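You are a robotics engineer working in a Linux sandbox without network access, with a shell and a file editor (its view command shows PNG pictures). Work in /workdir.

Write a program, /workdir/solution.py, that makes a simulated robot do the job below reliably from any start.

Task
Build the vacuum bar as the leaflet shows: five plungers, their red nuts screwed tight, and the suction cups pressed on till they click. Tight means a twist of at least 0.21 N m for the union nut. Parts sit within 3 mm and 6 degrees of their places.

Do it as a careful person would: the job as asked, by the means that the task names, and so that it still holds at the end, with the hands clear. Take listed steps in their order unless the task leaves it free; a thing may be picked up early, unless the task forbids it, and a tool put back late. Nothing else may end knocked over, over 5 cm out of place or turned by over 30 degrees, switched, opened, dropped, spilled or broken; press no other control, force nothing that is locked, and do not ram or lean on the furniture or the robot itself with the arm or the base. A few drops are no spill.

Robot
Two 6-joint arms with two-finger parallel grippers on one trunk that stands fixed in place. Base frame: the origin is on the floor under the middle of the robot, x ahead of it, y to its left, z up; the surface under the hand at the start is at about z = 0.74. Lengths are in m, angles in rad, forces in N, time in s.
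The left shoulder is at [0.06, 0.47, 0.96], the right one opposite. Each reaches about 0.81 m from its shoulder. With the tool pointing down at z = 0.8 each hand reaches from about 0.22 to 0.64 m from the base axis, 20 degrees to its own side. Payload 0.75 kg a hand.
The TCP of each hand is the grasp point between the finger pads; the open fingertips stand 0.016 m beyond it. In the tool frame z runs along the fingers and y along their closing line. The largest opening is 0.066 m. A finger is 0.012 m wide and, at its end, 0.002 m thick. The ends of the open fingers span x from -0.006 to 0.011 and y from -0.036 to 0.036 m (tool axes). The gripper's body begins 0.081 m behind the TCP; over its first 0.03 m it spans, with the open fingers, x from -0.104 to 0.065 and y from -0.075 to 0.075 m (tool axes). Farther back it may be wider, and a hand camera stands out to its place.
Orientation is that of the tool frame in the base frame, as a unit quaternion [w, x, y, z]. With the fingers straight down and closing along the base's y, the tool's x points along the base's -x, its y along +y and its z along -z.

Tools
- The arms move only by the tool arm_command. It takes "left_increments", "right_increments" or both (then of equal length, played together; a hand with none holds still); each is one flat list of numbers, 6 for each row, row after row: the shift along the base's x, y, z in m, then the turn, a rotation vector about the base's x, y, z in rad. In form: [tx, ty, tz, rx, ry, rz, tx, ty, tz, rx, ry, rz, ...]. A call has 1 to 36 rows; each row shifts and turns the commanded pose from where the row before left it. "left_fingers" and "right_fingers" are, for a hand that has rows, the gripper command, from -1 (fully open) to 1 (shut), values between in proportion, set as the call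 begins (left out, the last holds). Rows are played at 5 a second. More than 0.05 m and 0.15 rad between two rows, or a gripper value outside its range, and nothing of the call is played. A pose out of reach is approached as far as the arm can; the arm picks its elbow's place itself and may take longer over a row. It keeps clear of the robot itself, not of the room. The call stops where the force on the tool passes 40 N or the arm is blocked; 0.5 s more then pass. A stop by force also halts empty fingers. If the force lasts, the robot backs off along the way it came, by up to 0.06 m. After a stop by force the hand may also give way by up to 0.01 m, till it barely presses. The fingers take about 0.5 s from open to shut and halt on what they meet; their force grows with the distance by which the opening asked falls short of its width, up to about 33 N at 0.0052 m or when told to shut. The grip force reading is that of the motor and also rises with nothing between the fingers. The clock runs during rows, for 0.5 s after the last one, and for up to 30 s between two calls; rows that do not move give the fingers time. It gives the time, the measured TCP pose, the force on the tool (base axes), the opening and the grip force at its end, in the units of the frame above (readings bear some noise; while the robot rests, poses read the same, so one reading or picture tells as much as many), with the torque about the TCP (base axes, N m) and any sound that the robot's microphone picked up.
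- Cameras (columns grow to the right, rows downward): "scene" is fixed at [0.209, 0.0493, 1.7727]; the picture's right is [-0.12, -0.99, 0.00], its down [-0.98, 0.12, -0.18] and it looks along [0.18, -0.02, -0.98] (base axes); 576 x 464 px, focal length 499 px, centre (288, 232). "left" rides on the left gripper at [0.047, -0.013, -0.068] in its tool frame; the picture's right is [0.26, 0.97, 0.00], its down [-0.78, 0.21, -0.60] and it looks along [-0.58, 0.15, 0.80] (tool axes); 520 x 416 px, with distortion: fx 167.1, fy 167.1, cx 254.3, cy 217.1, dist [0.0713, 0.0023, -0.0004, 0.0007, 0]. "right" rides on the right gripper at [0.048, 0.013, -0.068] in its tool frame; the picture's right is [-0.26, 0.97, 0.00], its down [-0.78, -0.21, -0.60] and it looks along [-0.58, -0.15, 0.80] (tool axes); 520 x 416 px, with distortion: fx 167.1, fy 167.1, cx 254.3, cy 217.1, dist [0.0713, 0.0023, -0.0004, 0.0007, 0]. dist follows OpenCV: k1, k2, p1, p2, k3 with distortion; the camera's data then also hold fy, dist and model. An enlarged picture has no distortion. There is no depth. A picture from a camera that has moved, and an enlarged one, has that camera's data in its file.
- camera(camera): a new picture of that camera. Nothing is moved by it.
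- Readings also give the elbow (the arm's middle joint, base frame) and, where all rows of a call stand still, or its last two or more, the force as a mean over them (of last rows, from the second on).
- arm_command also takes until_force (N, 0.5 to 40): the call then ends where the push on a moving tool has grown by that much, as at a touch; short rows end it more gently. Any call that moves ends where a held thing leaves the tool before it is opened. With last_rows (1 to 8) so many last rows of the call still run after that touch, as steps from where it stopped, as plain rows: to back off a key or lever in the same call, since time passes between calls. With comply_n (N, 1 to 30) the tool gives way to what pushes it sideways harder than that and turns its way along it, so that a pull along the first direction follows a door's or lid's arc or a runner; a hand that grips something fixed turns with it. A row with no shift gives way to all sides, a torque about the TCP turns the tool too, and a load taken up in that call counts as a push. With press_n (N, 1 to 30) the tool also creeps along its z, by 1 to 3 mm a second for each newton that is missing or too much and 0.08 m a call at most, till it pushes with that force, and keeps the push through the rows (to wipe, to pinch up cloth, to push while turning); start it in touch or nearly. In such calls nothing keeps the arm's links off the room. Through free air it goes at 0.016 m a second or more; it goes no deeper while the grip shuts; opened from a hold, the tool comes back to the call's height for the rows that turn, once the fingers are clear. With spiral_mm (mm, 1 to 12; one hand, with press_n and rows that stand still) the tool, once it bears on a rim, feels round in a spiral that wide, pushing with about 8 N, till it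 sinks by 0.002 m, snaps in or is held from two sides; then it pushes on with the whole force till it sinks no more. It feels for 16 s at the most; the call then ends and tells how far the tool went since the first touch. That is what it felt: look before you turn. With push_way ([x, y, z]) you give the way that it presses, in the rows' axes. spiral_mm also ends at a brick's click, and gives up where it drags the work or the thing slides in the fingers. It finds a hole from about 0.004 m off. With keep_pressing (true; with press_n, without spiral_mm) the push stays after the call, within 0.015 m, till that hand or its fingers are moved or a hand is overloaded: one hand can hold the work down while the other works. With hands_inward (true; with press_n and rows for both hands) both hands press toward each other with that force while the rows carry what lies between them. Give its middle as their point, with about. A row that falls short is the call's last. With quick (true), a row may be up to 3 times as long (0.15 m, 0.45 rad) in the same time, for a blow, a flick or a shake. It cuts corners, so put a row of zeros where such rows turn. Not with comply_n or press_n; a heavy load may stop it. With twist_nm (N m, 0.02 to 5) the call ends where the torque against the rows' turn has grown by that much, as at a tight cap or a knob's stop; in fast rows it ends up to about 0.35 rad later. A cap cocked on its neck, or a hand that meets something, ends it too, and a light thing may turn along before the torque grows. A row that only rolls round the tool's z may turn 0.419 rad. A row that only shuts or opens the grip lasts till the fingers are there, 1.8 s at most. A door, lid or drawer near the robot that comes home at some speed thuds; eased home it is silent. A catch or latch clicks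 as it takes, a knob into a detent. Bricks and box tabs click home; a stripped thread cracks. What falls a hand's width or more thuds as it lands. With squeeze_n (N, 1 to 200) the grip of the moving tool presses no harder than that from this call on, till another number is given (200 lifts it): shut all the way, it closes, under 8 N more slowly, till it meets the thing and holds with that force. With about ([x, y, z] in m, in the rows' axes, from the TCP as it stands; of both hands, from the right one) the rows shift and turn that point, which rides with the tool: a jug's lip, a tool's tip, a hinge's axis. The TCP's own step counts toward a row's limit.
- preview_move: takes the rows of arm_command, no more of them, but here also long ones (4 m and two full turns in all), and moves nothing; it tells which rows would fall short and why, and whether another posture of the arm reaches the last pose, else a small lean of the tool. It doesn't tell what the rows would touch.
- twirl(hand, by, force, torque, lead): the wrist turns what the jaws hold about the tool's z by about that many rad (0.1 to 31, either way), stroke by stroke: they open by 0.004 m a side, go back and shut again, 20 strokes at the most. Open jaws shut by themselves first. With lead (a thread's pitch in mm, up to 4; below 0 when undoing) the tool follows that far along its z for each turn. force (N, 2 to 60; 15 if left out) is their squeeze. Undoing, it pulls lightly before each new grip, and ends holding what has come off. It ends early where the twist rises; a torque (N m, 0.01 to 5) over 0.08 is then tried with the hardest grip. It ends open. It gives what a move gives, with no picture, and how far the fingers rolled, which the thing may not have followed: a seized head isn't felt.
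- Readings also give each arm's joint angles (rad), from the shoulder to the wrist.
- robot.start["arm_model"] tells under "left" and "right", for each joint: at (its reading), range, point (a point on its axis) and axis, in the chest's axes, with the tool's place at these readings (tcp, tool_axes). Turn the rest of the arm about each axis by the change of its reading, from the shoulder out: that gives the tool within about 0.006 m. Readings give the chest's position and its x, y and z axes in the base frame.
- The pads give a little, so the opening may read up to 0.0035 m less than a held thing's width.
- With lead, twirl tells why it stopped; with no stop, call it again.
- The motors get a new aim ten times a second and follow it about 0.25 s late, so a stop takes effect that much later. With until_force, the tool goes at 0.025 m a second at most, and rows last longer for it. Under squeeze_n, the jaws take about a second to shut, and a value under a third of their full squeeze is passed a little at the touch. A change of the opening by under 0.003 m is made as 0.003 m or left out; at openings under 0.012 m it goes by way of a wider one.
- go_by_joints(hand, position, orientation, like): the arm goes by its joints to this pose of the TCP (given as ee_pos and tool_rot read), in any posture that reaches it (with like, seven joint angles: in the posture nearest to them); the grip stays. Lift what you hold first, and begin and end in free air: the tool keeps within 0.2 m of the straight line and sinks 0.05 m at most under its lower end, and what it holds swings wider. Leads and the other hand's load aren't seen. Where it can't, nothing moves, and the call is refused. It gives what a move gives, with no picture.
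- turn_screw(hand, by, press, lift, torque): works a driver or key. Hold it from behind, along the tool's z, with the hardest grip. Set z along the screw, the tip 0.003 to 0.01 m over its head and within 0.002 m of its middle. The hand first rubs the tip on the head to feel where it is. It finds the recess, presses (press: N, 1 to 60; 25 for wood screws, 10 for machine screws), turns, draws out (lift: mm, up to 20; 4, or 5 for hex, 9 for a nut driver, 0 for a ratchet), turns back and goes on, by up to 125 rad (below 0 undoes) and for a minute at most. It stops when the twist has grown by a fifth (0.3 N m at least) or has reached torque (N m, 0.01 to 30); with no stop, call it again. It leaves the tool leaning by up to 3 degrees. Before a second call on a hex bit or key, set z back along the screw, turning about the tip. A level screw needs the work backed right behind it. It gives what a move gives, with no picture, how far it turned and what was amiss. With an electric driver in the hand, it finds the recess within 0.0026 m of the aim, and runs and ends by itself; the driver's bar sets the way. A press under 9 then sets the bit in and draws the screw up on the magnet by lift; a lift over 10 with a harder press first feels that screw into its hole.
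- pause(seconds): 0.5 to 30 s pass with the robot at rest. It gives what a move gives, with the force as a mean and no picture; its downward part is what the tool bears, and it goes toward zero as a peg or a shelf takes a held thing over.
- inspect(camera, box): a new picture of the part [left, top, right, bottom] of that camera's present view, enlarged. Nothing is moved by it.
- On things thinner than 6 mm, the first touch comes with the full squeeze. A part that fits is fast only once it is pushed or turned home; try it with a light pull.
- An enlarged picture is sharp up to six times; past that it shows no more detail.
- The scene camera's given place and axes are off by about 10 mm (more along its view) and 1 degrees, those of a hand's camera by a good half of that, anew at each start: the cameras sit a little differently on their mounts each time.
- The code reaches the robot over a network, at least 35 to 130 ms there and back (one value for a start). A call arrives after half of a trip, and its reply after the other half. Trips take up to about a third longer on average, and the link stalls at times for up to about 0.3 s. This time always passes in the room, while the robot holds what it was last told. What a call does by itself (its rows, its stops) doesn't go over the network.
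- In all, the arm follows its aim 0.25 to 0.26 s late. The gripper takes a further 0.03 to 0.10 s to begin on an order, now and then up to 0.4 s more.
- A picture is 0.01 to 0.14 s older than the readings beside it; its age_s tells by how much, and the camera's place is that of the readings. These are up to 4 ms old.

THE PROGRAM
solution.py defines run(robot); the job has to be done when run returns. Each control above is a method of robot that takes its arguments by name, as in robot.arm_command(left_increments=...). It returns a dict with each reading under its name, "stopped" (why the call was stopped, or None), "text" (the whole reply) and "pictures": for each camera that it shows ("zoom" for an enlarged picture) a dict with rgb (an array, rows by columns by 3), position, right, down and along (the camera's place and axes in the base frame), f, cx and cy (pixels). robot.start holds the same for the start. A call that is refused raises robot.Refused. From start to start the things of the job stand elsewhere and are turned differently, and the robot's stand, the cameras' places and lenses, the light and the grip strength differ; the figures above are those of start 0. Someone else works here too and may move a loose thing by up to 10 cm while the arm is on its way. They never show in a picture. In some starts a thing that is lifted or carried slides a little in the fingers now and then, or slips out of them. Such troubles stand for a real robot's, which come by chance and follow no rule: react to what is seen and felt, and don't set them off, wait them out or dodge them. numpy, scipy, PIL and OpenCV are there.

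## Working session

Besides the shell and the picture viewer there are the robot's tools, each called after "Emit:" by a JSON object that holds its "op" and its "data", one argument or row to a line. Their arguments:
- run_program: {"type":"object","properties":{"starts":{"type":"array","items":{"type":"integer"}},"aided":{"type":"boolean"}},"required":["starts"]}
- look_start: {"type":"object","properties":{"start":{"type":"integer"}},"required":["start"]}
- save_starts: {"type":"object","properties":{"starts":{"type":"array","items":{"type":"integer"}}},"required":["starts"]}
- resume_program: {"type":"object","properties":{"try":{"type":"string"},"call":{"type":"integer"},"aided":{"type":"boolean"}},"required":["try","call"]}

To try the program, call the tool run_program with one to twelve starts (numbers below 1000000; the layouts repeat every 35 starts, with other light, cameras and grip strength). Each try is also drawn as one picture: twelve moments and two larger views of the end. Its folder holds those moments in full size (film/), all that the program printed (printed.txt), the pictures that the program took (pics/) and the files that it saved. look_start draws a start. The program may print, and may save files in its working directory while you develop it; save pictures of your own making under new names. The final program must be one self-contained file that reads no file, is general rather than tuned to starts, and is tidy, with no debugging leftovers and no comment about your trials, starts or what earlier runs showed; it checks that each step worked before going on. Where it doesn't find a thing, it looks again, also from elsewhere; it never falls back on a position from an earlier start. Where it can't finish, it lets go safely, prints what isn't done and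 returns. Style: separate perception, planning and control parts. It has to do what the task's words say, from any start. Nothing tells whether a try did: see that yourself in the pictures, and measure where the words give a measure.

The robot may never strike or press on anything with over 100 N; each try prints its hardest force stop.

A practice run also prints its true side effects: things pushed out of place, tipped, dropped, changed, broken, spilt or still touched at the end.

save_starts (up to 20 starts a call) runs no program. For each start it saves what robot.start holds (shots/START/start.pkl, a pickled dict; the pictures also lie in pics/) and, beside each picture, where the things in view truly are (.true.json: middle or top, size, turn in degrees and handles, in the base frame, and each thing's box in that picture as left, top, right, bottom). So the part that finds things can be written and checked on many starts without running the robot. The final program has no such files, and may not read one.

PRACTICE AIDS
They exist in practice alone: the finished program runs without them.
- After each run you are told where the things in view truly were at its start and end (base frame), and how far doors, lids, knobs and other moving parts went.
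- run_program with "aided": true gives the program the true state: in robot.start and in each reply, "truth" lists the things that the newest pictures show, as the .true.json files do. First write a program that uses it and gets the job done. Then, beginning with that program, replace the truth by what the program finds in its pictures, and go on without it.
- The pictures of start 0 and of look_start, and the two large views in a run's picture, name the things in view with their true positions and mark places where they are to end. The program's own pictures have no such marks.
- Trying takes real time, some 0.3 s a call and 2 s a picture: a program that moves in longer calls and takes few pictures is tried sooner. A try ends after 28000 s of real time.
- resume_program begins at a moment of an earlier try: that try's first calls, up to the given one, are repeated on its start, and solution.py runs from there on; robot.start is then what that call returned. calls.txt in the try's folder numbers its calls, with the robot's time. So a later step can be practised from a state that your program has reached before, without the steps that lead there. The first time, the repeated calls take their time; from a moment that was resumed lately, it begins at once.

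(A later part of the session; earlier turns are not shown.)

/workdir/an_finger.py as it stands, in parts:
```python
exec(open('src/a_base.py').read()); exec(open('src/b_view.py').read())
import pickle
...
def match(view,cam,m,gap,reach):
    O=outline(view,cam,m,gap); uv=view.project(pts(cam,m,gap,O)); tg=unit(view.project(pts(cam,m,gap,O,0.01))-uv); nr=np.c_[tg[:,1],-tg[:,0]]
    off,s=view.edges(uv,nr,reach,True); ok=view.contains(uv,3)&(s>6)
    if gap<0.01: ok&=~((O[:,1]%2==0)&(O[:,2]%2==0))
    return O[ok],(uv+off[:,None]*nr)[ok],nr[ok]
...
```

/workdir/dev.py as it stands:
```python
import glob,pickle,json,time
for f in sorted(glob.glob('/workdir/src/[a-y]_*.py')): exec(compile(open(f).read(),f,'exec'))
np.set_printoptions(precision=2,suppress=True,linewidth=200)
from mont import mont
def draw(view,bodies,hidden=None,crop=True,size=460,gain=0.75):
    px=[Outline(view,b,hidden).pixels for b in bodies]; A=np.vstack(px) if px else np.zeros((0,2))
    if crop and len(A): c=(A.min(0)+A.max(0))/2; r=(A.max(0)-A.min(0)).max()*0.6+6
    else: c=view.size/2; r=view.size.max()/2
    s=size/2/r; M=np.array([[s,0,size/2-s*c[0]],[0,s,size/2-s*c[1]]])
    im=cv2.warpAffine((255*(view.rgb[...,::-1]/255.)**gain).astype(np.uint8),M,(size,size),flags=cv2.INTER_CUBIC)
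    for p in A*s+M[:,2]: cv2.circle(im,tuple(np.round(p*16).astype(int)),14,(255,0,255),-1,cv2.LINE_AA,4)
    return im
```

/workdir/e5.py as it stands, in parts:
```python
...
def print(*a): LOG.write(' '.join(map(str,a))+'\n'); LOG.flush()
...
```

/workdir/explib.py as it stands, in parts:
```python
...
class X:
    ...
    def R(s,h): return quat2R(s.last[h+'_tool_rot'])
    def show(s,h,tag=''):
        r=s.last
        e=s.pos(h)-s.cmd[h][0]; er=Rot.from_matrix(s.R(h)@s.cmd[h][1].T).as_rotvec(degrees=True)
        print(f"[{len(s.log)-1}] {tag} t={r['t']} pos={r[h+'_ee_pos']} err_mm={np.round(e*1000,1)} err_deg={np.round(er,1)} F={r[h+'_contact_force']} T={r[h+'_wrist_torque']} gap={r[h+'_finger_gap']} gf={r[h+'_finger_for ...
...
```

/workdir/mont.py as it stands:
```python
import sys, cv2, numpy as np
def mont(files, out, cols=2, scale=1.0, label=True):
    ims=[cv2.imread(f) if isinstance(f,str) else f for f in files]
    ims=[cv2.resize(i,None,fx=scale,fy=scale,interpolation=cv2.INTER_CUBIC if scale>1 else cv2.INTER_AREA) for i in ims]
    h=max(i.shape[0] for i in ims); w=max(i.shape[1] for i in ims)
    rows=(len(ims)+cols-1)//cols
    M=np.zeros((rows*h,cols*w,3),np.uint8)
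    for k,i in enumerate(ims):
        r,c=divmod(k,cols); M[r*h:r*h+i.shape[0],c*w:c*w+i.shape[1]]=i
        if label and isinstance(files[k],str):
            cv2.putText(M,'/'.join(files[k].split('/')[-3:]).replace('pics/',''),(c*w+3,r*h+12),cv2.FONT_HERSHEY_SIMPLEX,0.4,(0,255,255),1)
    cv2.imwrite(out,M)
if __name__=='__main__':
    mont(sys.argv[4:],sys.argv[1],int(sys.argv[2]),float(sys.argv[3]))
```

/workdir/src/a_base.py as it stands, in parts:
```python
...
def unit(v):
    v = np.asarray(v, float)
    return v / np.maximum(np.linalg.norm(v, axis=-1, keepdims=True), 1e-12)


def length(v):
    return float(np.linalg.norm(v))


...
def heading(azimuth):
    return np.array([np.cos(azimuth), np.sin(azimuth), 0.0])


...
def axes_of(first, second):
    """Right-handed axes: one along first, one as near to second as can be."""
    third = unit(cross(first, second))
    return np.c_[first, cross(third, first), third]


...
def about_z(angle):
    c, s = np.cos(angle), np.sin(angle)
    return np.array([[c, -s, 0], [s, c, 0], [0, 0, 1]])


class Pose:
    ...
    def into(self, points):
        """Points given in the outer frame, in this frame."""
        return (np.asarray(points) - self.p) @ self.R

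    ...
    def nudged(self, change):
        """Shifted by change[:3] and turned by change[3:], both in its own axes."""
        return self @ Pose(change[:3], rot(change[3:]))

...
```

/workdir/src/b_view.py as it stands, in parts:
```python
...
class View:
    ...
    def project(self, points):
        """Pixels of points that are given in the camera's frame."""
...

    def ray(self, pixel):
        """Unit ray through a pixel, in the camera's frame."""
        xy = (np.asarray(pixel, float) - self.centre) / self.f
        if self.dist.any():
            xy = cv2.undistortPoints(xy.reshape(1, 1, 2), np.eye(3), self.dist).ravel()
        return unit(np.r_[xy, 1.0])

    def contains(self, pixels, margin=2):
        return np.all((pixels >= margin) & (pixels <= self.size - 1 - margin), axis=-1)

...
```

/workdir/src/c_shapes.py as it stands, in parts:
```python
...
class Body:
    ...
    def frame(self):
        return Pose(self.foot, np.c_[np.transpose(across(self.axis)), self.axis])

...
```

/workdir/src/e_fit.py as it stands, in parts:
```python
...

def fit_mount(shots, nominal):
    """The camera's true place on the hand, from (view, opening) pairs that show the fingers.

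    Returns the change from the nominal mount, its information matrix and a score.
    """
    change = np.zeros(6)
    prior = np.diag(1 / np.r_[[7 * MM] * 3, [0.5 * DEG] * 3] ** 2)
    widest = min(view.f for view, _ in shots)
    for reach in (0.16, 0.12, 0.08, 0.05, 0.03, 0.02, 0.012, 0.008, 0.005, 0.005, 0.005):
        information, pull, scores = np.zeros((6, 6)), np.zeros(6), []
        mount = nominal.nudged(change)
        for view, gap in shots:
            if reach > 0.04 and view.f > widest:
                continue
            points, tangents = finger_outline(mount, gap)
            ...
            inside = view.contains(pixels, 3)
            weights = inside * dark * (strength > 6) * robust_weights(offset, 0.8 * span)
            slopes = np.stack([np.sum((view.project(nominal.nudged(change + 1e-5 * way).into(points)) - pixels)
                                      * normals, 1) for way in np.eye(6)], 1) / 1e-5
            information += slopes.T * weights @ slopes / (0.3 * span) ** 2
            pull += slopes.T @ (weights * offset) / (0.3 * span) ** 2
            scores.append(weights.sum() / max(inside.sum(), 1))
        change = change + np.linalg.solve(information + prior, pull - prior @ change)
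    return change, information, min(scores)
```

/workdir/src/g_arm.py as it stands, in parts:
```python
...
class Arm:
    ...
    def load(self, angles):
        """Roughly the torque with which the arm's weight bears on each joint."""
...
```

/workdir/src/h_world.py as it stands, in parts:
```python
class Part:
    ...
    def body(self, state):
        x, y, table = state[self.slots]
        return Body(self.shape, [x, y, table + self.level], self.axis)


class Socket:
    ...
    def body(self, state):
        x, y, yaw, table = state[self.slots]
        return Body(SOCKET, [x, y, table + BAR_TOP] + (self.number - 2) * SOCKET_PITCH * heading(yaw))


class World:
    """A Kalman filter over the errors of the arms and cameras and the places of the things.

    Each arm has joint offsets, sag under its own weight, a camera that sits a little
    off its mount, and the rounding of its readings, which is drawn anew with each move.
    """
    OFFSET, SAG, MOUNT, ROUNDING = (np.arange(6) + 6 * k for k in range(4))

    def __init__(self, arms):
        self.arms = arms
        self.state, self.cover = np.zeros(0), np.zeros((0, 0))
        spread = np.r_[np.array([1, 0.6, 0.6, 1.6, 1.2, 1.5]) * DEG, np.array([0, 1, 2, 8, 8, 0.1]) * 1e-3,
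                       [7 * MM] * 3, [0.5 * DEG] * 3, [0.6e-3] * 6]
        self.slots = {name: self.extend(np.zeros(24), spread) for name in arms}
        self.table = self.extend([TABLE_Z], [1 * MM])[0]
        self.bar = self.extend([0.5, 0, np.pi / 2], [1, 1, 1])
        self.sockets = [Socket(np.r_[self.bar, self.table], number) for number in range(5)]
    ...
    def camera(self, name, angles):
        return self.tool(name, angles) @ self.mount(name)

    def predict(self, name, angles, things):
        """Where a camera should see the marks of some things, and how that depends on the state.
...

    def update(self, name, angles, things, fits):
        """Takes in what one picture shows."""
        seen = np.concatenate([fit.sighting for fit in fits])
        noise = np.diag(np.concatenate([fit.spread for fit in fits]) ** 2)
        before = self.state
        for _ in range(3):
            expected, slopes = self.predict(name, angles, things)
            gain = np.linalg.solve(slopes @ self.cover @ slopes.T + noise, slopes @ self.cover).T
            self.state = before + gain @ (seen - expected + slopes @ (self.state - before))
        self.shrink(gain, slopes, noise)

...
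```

View /workdir/tmp/a.png

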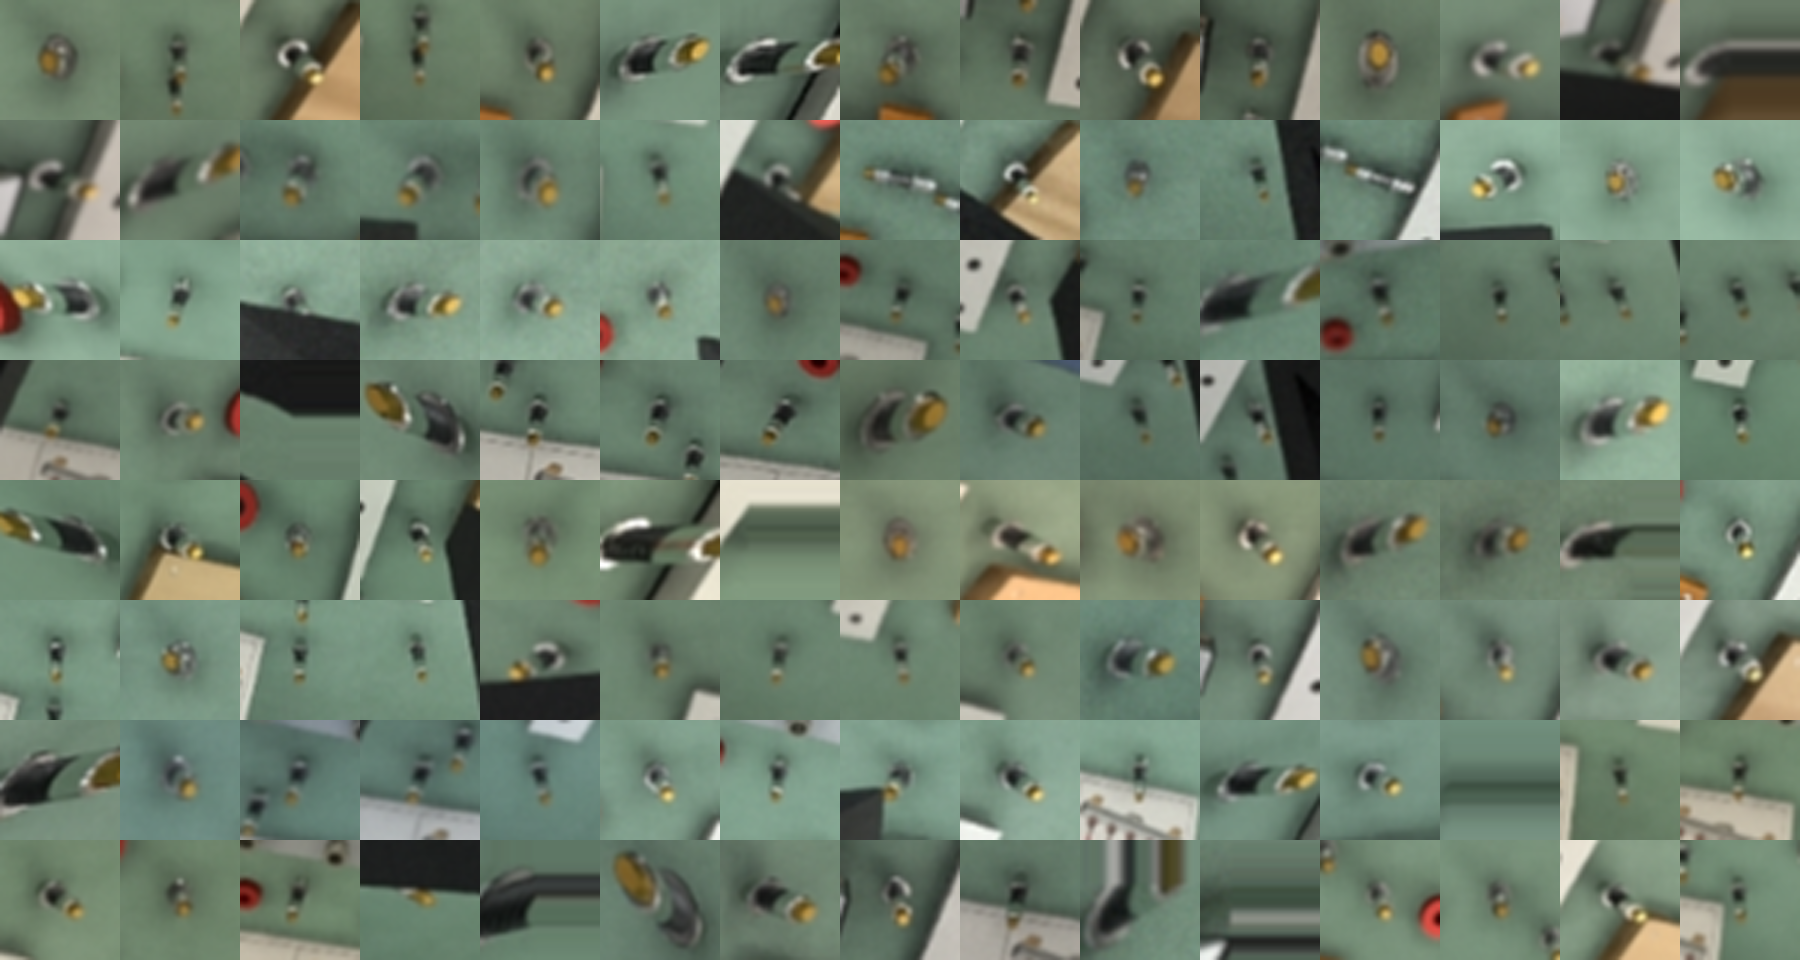

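```bash
cd /workdir && python3 - <<'E'
s=open('src/b_view.py').read()
s=s.replace('''    def ray(self, pixel):
        """Unit ray through a pixel, in the camera's frame."""
        xy = (np.asarray(pixel, float) - self.centre) / self.f
        if self.dist.any():
            xy = cv2.undistortPoints(xy.reshape(1, 1, 2), np.eye(3), self.dist).ravel()
        return unit(np.r_[xy, 1.0])
''','''    def ray(self, pixels):
        """Unit rays through pixels, in the camera's frame."""
        xy = (np.asarray(pixels, float) - self.centre) / self.f
        if self.dist.any():
            xy = cv2.undistortPoints(xy.reshape(-1, 1, 2), np.eye(3), self.dist).reshape(xy.shape)
        return unit(np.concatenate([xy, np.ones_like(xy[..., :1])], -1))
''')
open('src/b_view.py','w').write(s)
s=open('src/e_fit.py').read()
s=s.replace('''def fit_mount(shots, nominal):
    """The camera's true place on the hand, from (view, opening) pairs that show the fingers.

    Returns the change from the nominal mount, its information matrix and a score.
    """
    change = np.zeros(6)
''','''def fit_mount(shots, nominal, change):
    """The camera's true place on the hand, from (view, opening) pairs that show the fingers.

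    Returns a score, the change from the nominal mount and its information matrix.
    """
''').replace("return change, information, min(scores)","return min(scores), change, information")
open('src/e_fit.py','w').write(s)
s=open('src/h_world.py').read()
s=s.replace('''    def update(self''','''    def match(self, name, angles, things, fits):
        """The largest set of (thing, fit) pairs that agree with the estimate and with each other."""
        if not things or not fits:
            return []
        sightings, slopes = self.predict(name, angles, things)
        slopes = slopes[np.arange(len(slopes)) % 3 < 2]
        seen = np.array([fit.sighting[:2] for fit in fits])
        noise = 4 * np.mean([fit.spread[0] for fit in fits]) ** 2 * np.eye(2)
        alike = np.array([[thing.shape is fit.body.shape for fit in fits] for thing in things])

        def surprises(expected, cover):
            own = np.einsum("iaib->iab", cover.reshape(len(things), 2, -1, 2)) + noise
            gaps = seen - expected[:, None]
            return np.where(alike, np.einsum("ija,iab,ijb->ij", gaps, np.linalg.inv(own), gaps), np.inf)

        def grow(i, j, expected, cover):
            pairs, cost, table = [], 0, surprises(expected, cover)
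            while table[i, j] < self.GATE:
                pairs, cost, rows = pairs + [(i, j)], cost + table[i, j] - self.GATE, slice(2 * i, 2 * i + 2)
                gain = cover[:, rows] @ np.linalg.inv(cover[rows, rows] + noise)
                expected = expected + (gain @ (seen[j] - expected[i])).reshape(-1, 2)
                cover = cover - gain @ cover[rows]
                table = surprises(expected, cover)
                for taken_thing, taken_fit in pairs:
                    table[taken_thing] = table[:, taken_fit] = np.inf
                i, j = np.unravel_index(table.argmin(), table.shape)
            return cost, pairs

        start = sightings.reshape(-1, 3)[:, :2], slopes @ self.cover @ slopes.T
        _, best = min([grow(i, j, *start) for i, j in np.argwhere(surprises(*start) < self.GATE)], default=(0, []))
        return [(things[i], fits[j]) for i, j in best]

    def update(self''')
s=s.replace('''for k in range(4))
''','''for k in range(4))
    GATE = 20  # squared deviations beyond which a sighting is not of the thing expected
''')
s=s.replace('''    def update(self, name, angles, things, fits):
        """Takes in what one picture shows."""
''','''    def update(self, name, angles, pairs):
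        """Takes in the (thing, fit) pairs of one picture."""
        if not pairs:
            return
        things, fits = zip(*pairs)
''')
open('src/h_world.py','w').write(s)
E
cat > src/f_detect.py <<'E'
# ======================================================================
# Perception: finding things by their colours
# ======================================================================

TABLE_COLOUR = np.array([112.0, 137.0, 117.0])
BAR_TABS = np.array([[along, side, 8] for along in (-151, 151) for side in (-33, 33)]) * MM


def white_balance(view):
    """Gains that give the table, as this camera sees it, its usual colour."""
    r, g, b = np.moveaxis(view.smooth, -1, 0)
    greenish = (g > 1.04 * r) & (g > 1.02 * b) & (g * g > 1.25 * r * b) & (g > 50)
    return TABLE_COLOUR / np.median(view.smooth[greenish], 0) if greenish.mean() > 0.02 else np.ones(3)


class Colours:
    """Masks of the colours that matter in a view."""

    def __init__(self, view, gains):
        r, g, b = np.moveaxis(view.smooth * gains + 4, -1, 0).astype(np.float32)
        self.red = (r > 1.8 * g) & (r > 1.8 * b) & (g < 1.4 * b) & (r > 40)
        self.blue = (b > 2.1 * r) & (b > 1.35 * g) & (b > 50)
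        self.orange = (r > 1.4 * g) & (g > 1.7 * b) & (r > 60)
        self.table = (g > 1.11 * r) & (g < 1.5 * r) & (g > 1.06 * b) & (g < 1.35 * b) & (g > 50)
        self.grey = (np.max([r, g, b], 0) < 1.17 * np.min([r, g, b], 0)) & (g > 70) & ~self.table
        self.yellow = (np.minimum(r, g) - b) / (g + 20)
        self.brassy = (r < 1.42 * g) & (r > 0.93 * g)

    def brass(self, width):
        """Yellow specks that are narrower than `width` pixels."""
        disc = cv2.getStructuringElement(cv2.MORPH_ELLIPSE, (int(width) | 1,) * 2)
        speck = cv2.morphologyEx(self.yellow, cv2.MORPH_TOPHAT, disc)
        return self.brassy & (self.yellow > 0.13) & (speck > 0.13)


def on_level(camera, rays, z):
    """Where rays of a camera meet a level plane; those that miss it end far away."""
    rays = rays @ camera.R.T
    return camera.p + rays * (camera.p[2] - z) / np.maximum(-rays[..., 2:], 1e-3)


def spots(view, camera, mask, z, narrowest, widest):
    """The middles of the blobs that, taken to be at height z, have a fitting width."""
    found = []
    for contour in cv2.findContours(mask.astype(np.uint8), cv2.RETR_LIST, cv2.CHAIN_APPROX_NONE)[0]:
        if cv2.contourArea(contour, oriented=True) > 0:
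            continue
        corners = contour + np.array([[-0.5, 0], [0.5, 0], [0, -0.5], [0, 0.5]])
        rays = view.ray(cv2.convexHull(corners.reshape(-1, 2).astype(np.float32))[:, 0])
        facing = axes_of(unit(rays.mean(0)), X)
        flat = rays @ facing
        middle, sides, _ = cv2.minAreaRect((flat[:, 1:] / flat[:, :1]).astype(np.float32))
        point = on_level(camera, facing @ np.r_[1, middle], z)
        distance = length(point - camera.p)
        if narrowest < max(sides) * distance < widest and distance < 0.6:
            found.append(point)
    return found


def share_in(view, camera, mask, points):
    """The share of some points (on the last axis but one) that fall on a mask."""
    seen = camera.into(points)
    pixels = view.project(seen)
    columns, rows = np.moveaxis(np.clip(np.round(pixels), 0, view.size - 1).astype(int), -1, 0)
    return np.mean(mask[rows, columns] & view.contains(pixels, 0) & (seen[..., 2] > 0.01), -1)


def find_leads(view, camera, colours, table_z):
    """Where there seem to be parts on the table: (shape, a point in it)."""
    ring = np.array([heading(turn) for turn in np.arange(16) * np.pi / 8]) * 32 * MM
    brass = colours.brass(view.f * 18 * MM / (camera.p[2] - table_z))
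    leads = []
    for shape, mask, height, widths in ((NUT, colours.red, 8, (20, 62)), (CUP, colours.blue, 15, (20, 68)),
                                        (PLUNGER, brass, 54, (4, 16))):
        for point in spots(view, camera, mask, table_z + height * MM, *np.multiply(widths, MM)):
            if share_in(view, camera, colours.table, point * [1, 1, 0] + table_z * UP + ring) > 0.2:
                leads.append((shape, point))
    return leads


def find_bar(view, camera, colours, table_z):
    """The bar's (x, y, yaw) by its orange feet and grey top, roughly. None if it doesn't show."""
    tabs = (BAR_TABS[:, None] + np.array([[0, 0, 0], [9, 0, 0], [-9, 0, 0], [0, 7, 0], [0, -7, 0]]) * MM)
    top = np.array([[x, y, BAR_TOP / MM] for x in range(-170, 171, 17) for y in (-14, 14)]) * MM
    yaws = np.arange(0, 360, 1.0) * DEG
    turns = np.array([about_z(yaw) for yaw in yaws])
    best = 0.8, None
    for spot, tab in itertools.product(spots(view, camera, colours.orange, table_z + 8 * MM, 15 * MM, 45 * MM),
                                       BAR_TABS[:2]):
        middles = spot - turns @ tab
        feet, band = (np.einsum("nij,pj->npi", turns, points.reshape(-1, 3)) + middles[:, None]
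                      for points in (tabs, top))
        score = (share_in(view, camera, colours.orange, feet) + share_in(view, camera, colours.grey, band)
                 - 3 * share_in(view, camera, colours.table, band))
        score = np.convolve(np.r_[score[-1], score, score[0]], [0.25, 0.5, 0.25], "valid")
        if score.max() > best[0]:
            best = score.max(), np.r_[middles[score.argmax(), :2], yaws[score.argmax()] % np.pi]
    return best[1]


E
cat > /tmp/a.py <<'E'
exec(open('dev.py').read())
ims=[]
for s_ in range(20):
    st=pickle.load(open(f'shots/{s_}/start.pkl','rb'))
    for h in HANDS:
        A=Arm(st,h); v=A.wide_view; T=json.load(open(f'shots/{s_}/pics/000_scene.true.json'))['things']
        sc,c,I=max((fit_mount([(v,st[h+'_finger_gap'])],A.mount,np.r_[0,0,z,0,0,0]) for z in (-0.012,0,0.012)),key=lambda t:t[0])
        cam=v.read_pose.nudged(c); t0=time.time(); C=Colours(v,white_balance(v)); L=find_leads(v,cam,C,0.74); t1=time.time(); b=find_bar(v,cam,C,0.74); t2=time.time()
        im=v.rgb[...,::-1].copy()
        for sh,p in L: cv2.circle(im,tuple(np.round(v.project(cam.into(p))).astype(int)),12,dict(nut=(0,0,255),cup=(255,0,0),plunger=(0,255,255))[sh.name],1)
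        if b is not None:
            for k in range(5): cv2.drawMarker(im,tuple(np.round(v.project(cam.into(np.r_[b[:2],0.806]+(k-2)*0.071*heading(b[2])))).astype(int)),(255,0,255),0,8)
        print(s_,h,round(sc,2),None if b is None else ((b[:2]-T[0]['centre'][:2])*1000,round((b[2]/DEG-T[0]['yaw']+90)%180-90,1)),'%.2f %.2f'%(t1-t0,t2-t1))
        ims.append(im[:330])
cv2.imwrite('tmp/a.png',np.vstack([np.hstack(ims[i:i+8:2]) for i in range(0,32,8)]))
E
./py /tmp/a.py
```

```text
0 left 0.96 (array([-9.55, 10.68]), np.float64(0.0)) 0.03 0.02
0 right 0.94 (array([ 5.94, -5.14]), np.float64(1.0)) 0.02 0.02
1 left 0.93 None 0.02 0.01
1 right 0.94 (array([  6.63, -27.7 ]), np.float64(-4.0)) 0.01 0.02
2 left 0.95 None 0.02 0.02
2 right 0.91 None 0.01 0.01
3 left 0.91 (array([-18.8 , -21.28]), np.float64(-10.0)) 0.02 0.02
3 right 0.96 None 0.02 0.01
4 left 0.94 (array([11.99, -7.25]), np.float64(-3.0)) 0.02 0.02
4 right 0.96 None 0.01 0.02
5 left 0.93 (array([11.85,  5.54]), np.float64(2.0)) 0.01 0.02
5 right 0.93 None 0.02 0.02
6 left 0.93 (array([20.89, 19.05]), np.float64(2.0)) 0.01 0.02
6 right 0.92 (array([12.88,  1.42]), np.float64(-4.0)) 0.02 0.02
7 left 0.93 (array([-0.25, 22.3 ]), np.float64(1.0)) 0.02 0.03
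7 right 0.98 (array([4.71, 0.14]), np.float64(-2.0)) 0.02 0.01
8 left 0.96 (array([7.32, 0.42]), np.float64(-4.0)) 0.01 0.02
8 right 0.97 None 0.01 0.02
9 left 0.95 None 0.01 0.02
9 right 0.97 None 0.02 0.02
10 left 0.93 (array([-5.02, -4.44]), np.float64(4.0)) 0.02 0.02
10 right 0.93 (array([ 11.6 , -11.16]), np.float64(-1.0)) 0.01 0.02
11 left 0.95 (array([ 9.59, 12.7 ]), np.float64(-5.0)) 0.02 0.02
11 right 0.9 None 0.01 0.01
12 left 0.92 None 0.01 0.01
12 right 0.94 (array([ 9.93, -8.48]), np.float64(-1.0)) 0.02 0.02
13 left 0.92 (array([-18.58,  10.41]), np.float64(1.0)) 0.02 0.02
13 right 0.97 None 0.02 0.01
14 left 0.95 (array([-8.94, -0.02]), np.float64(0.0)) 0.02 0.02
14 right 0.96 None 0.02 0.01
15 left 0.96 None 0.01 0.02
15 right 0.96 None 0.01 0.02
16 left 0.96 None 0.01 0.01
16 right 0.95 None 0.02 0.02
17 left 0.96 (array([ -8.15, -20.89]), np.float64(-1.0)) 0.02 0.03
17 right 0.92 (array([5.11, 8.99]), np.float64(1.0)) 0.02 0.02
18 left 0.95 (array([15.54, -0.08]), np.float64(-1.0)) 0.01 0.02
18 right 0.93 (array([12.64, -6.58]), np.float64(-1.0)) 0.01 0.02
19 left 0.96 (array([5.39, 1.29]), np.float64(-1.0)) 0.02 0.02
19 right 0.98 None 0.01 0.01
```

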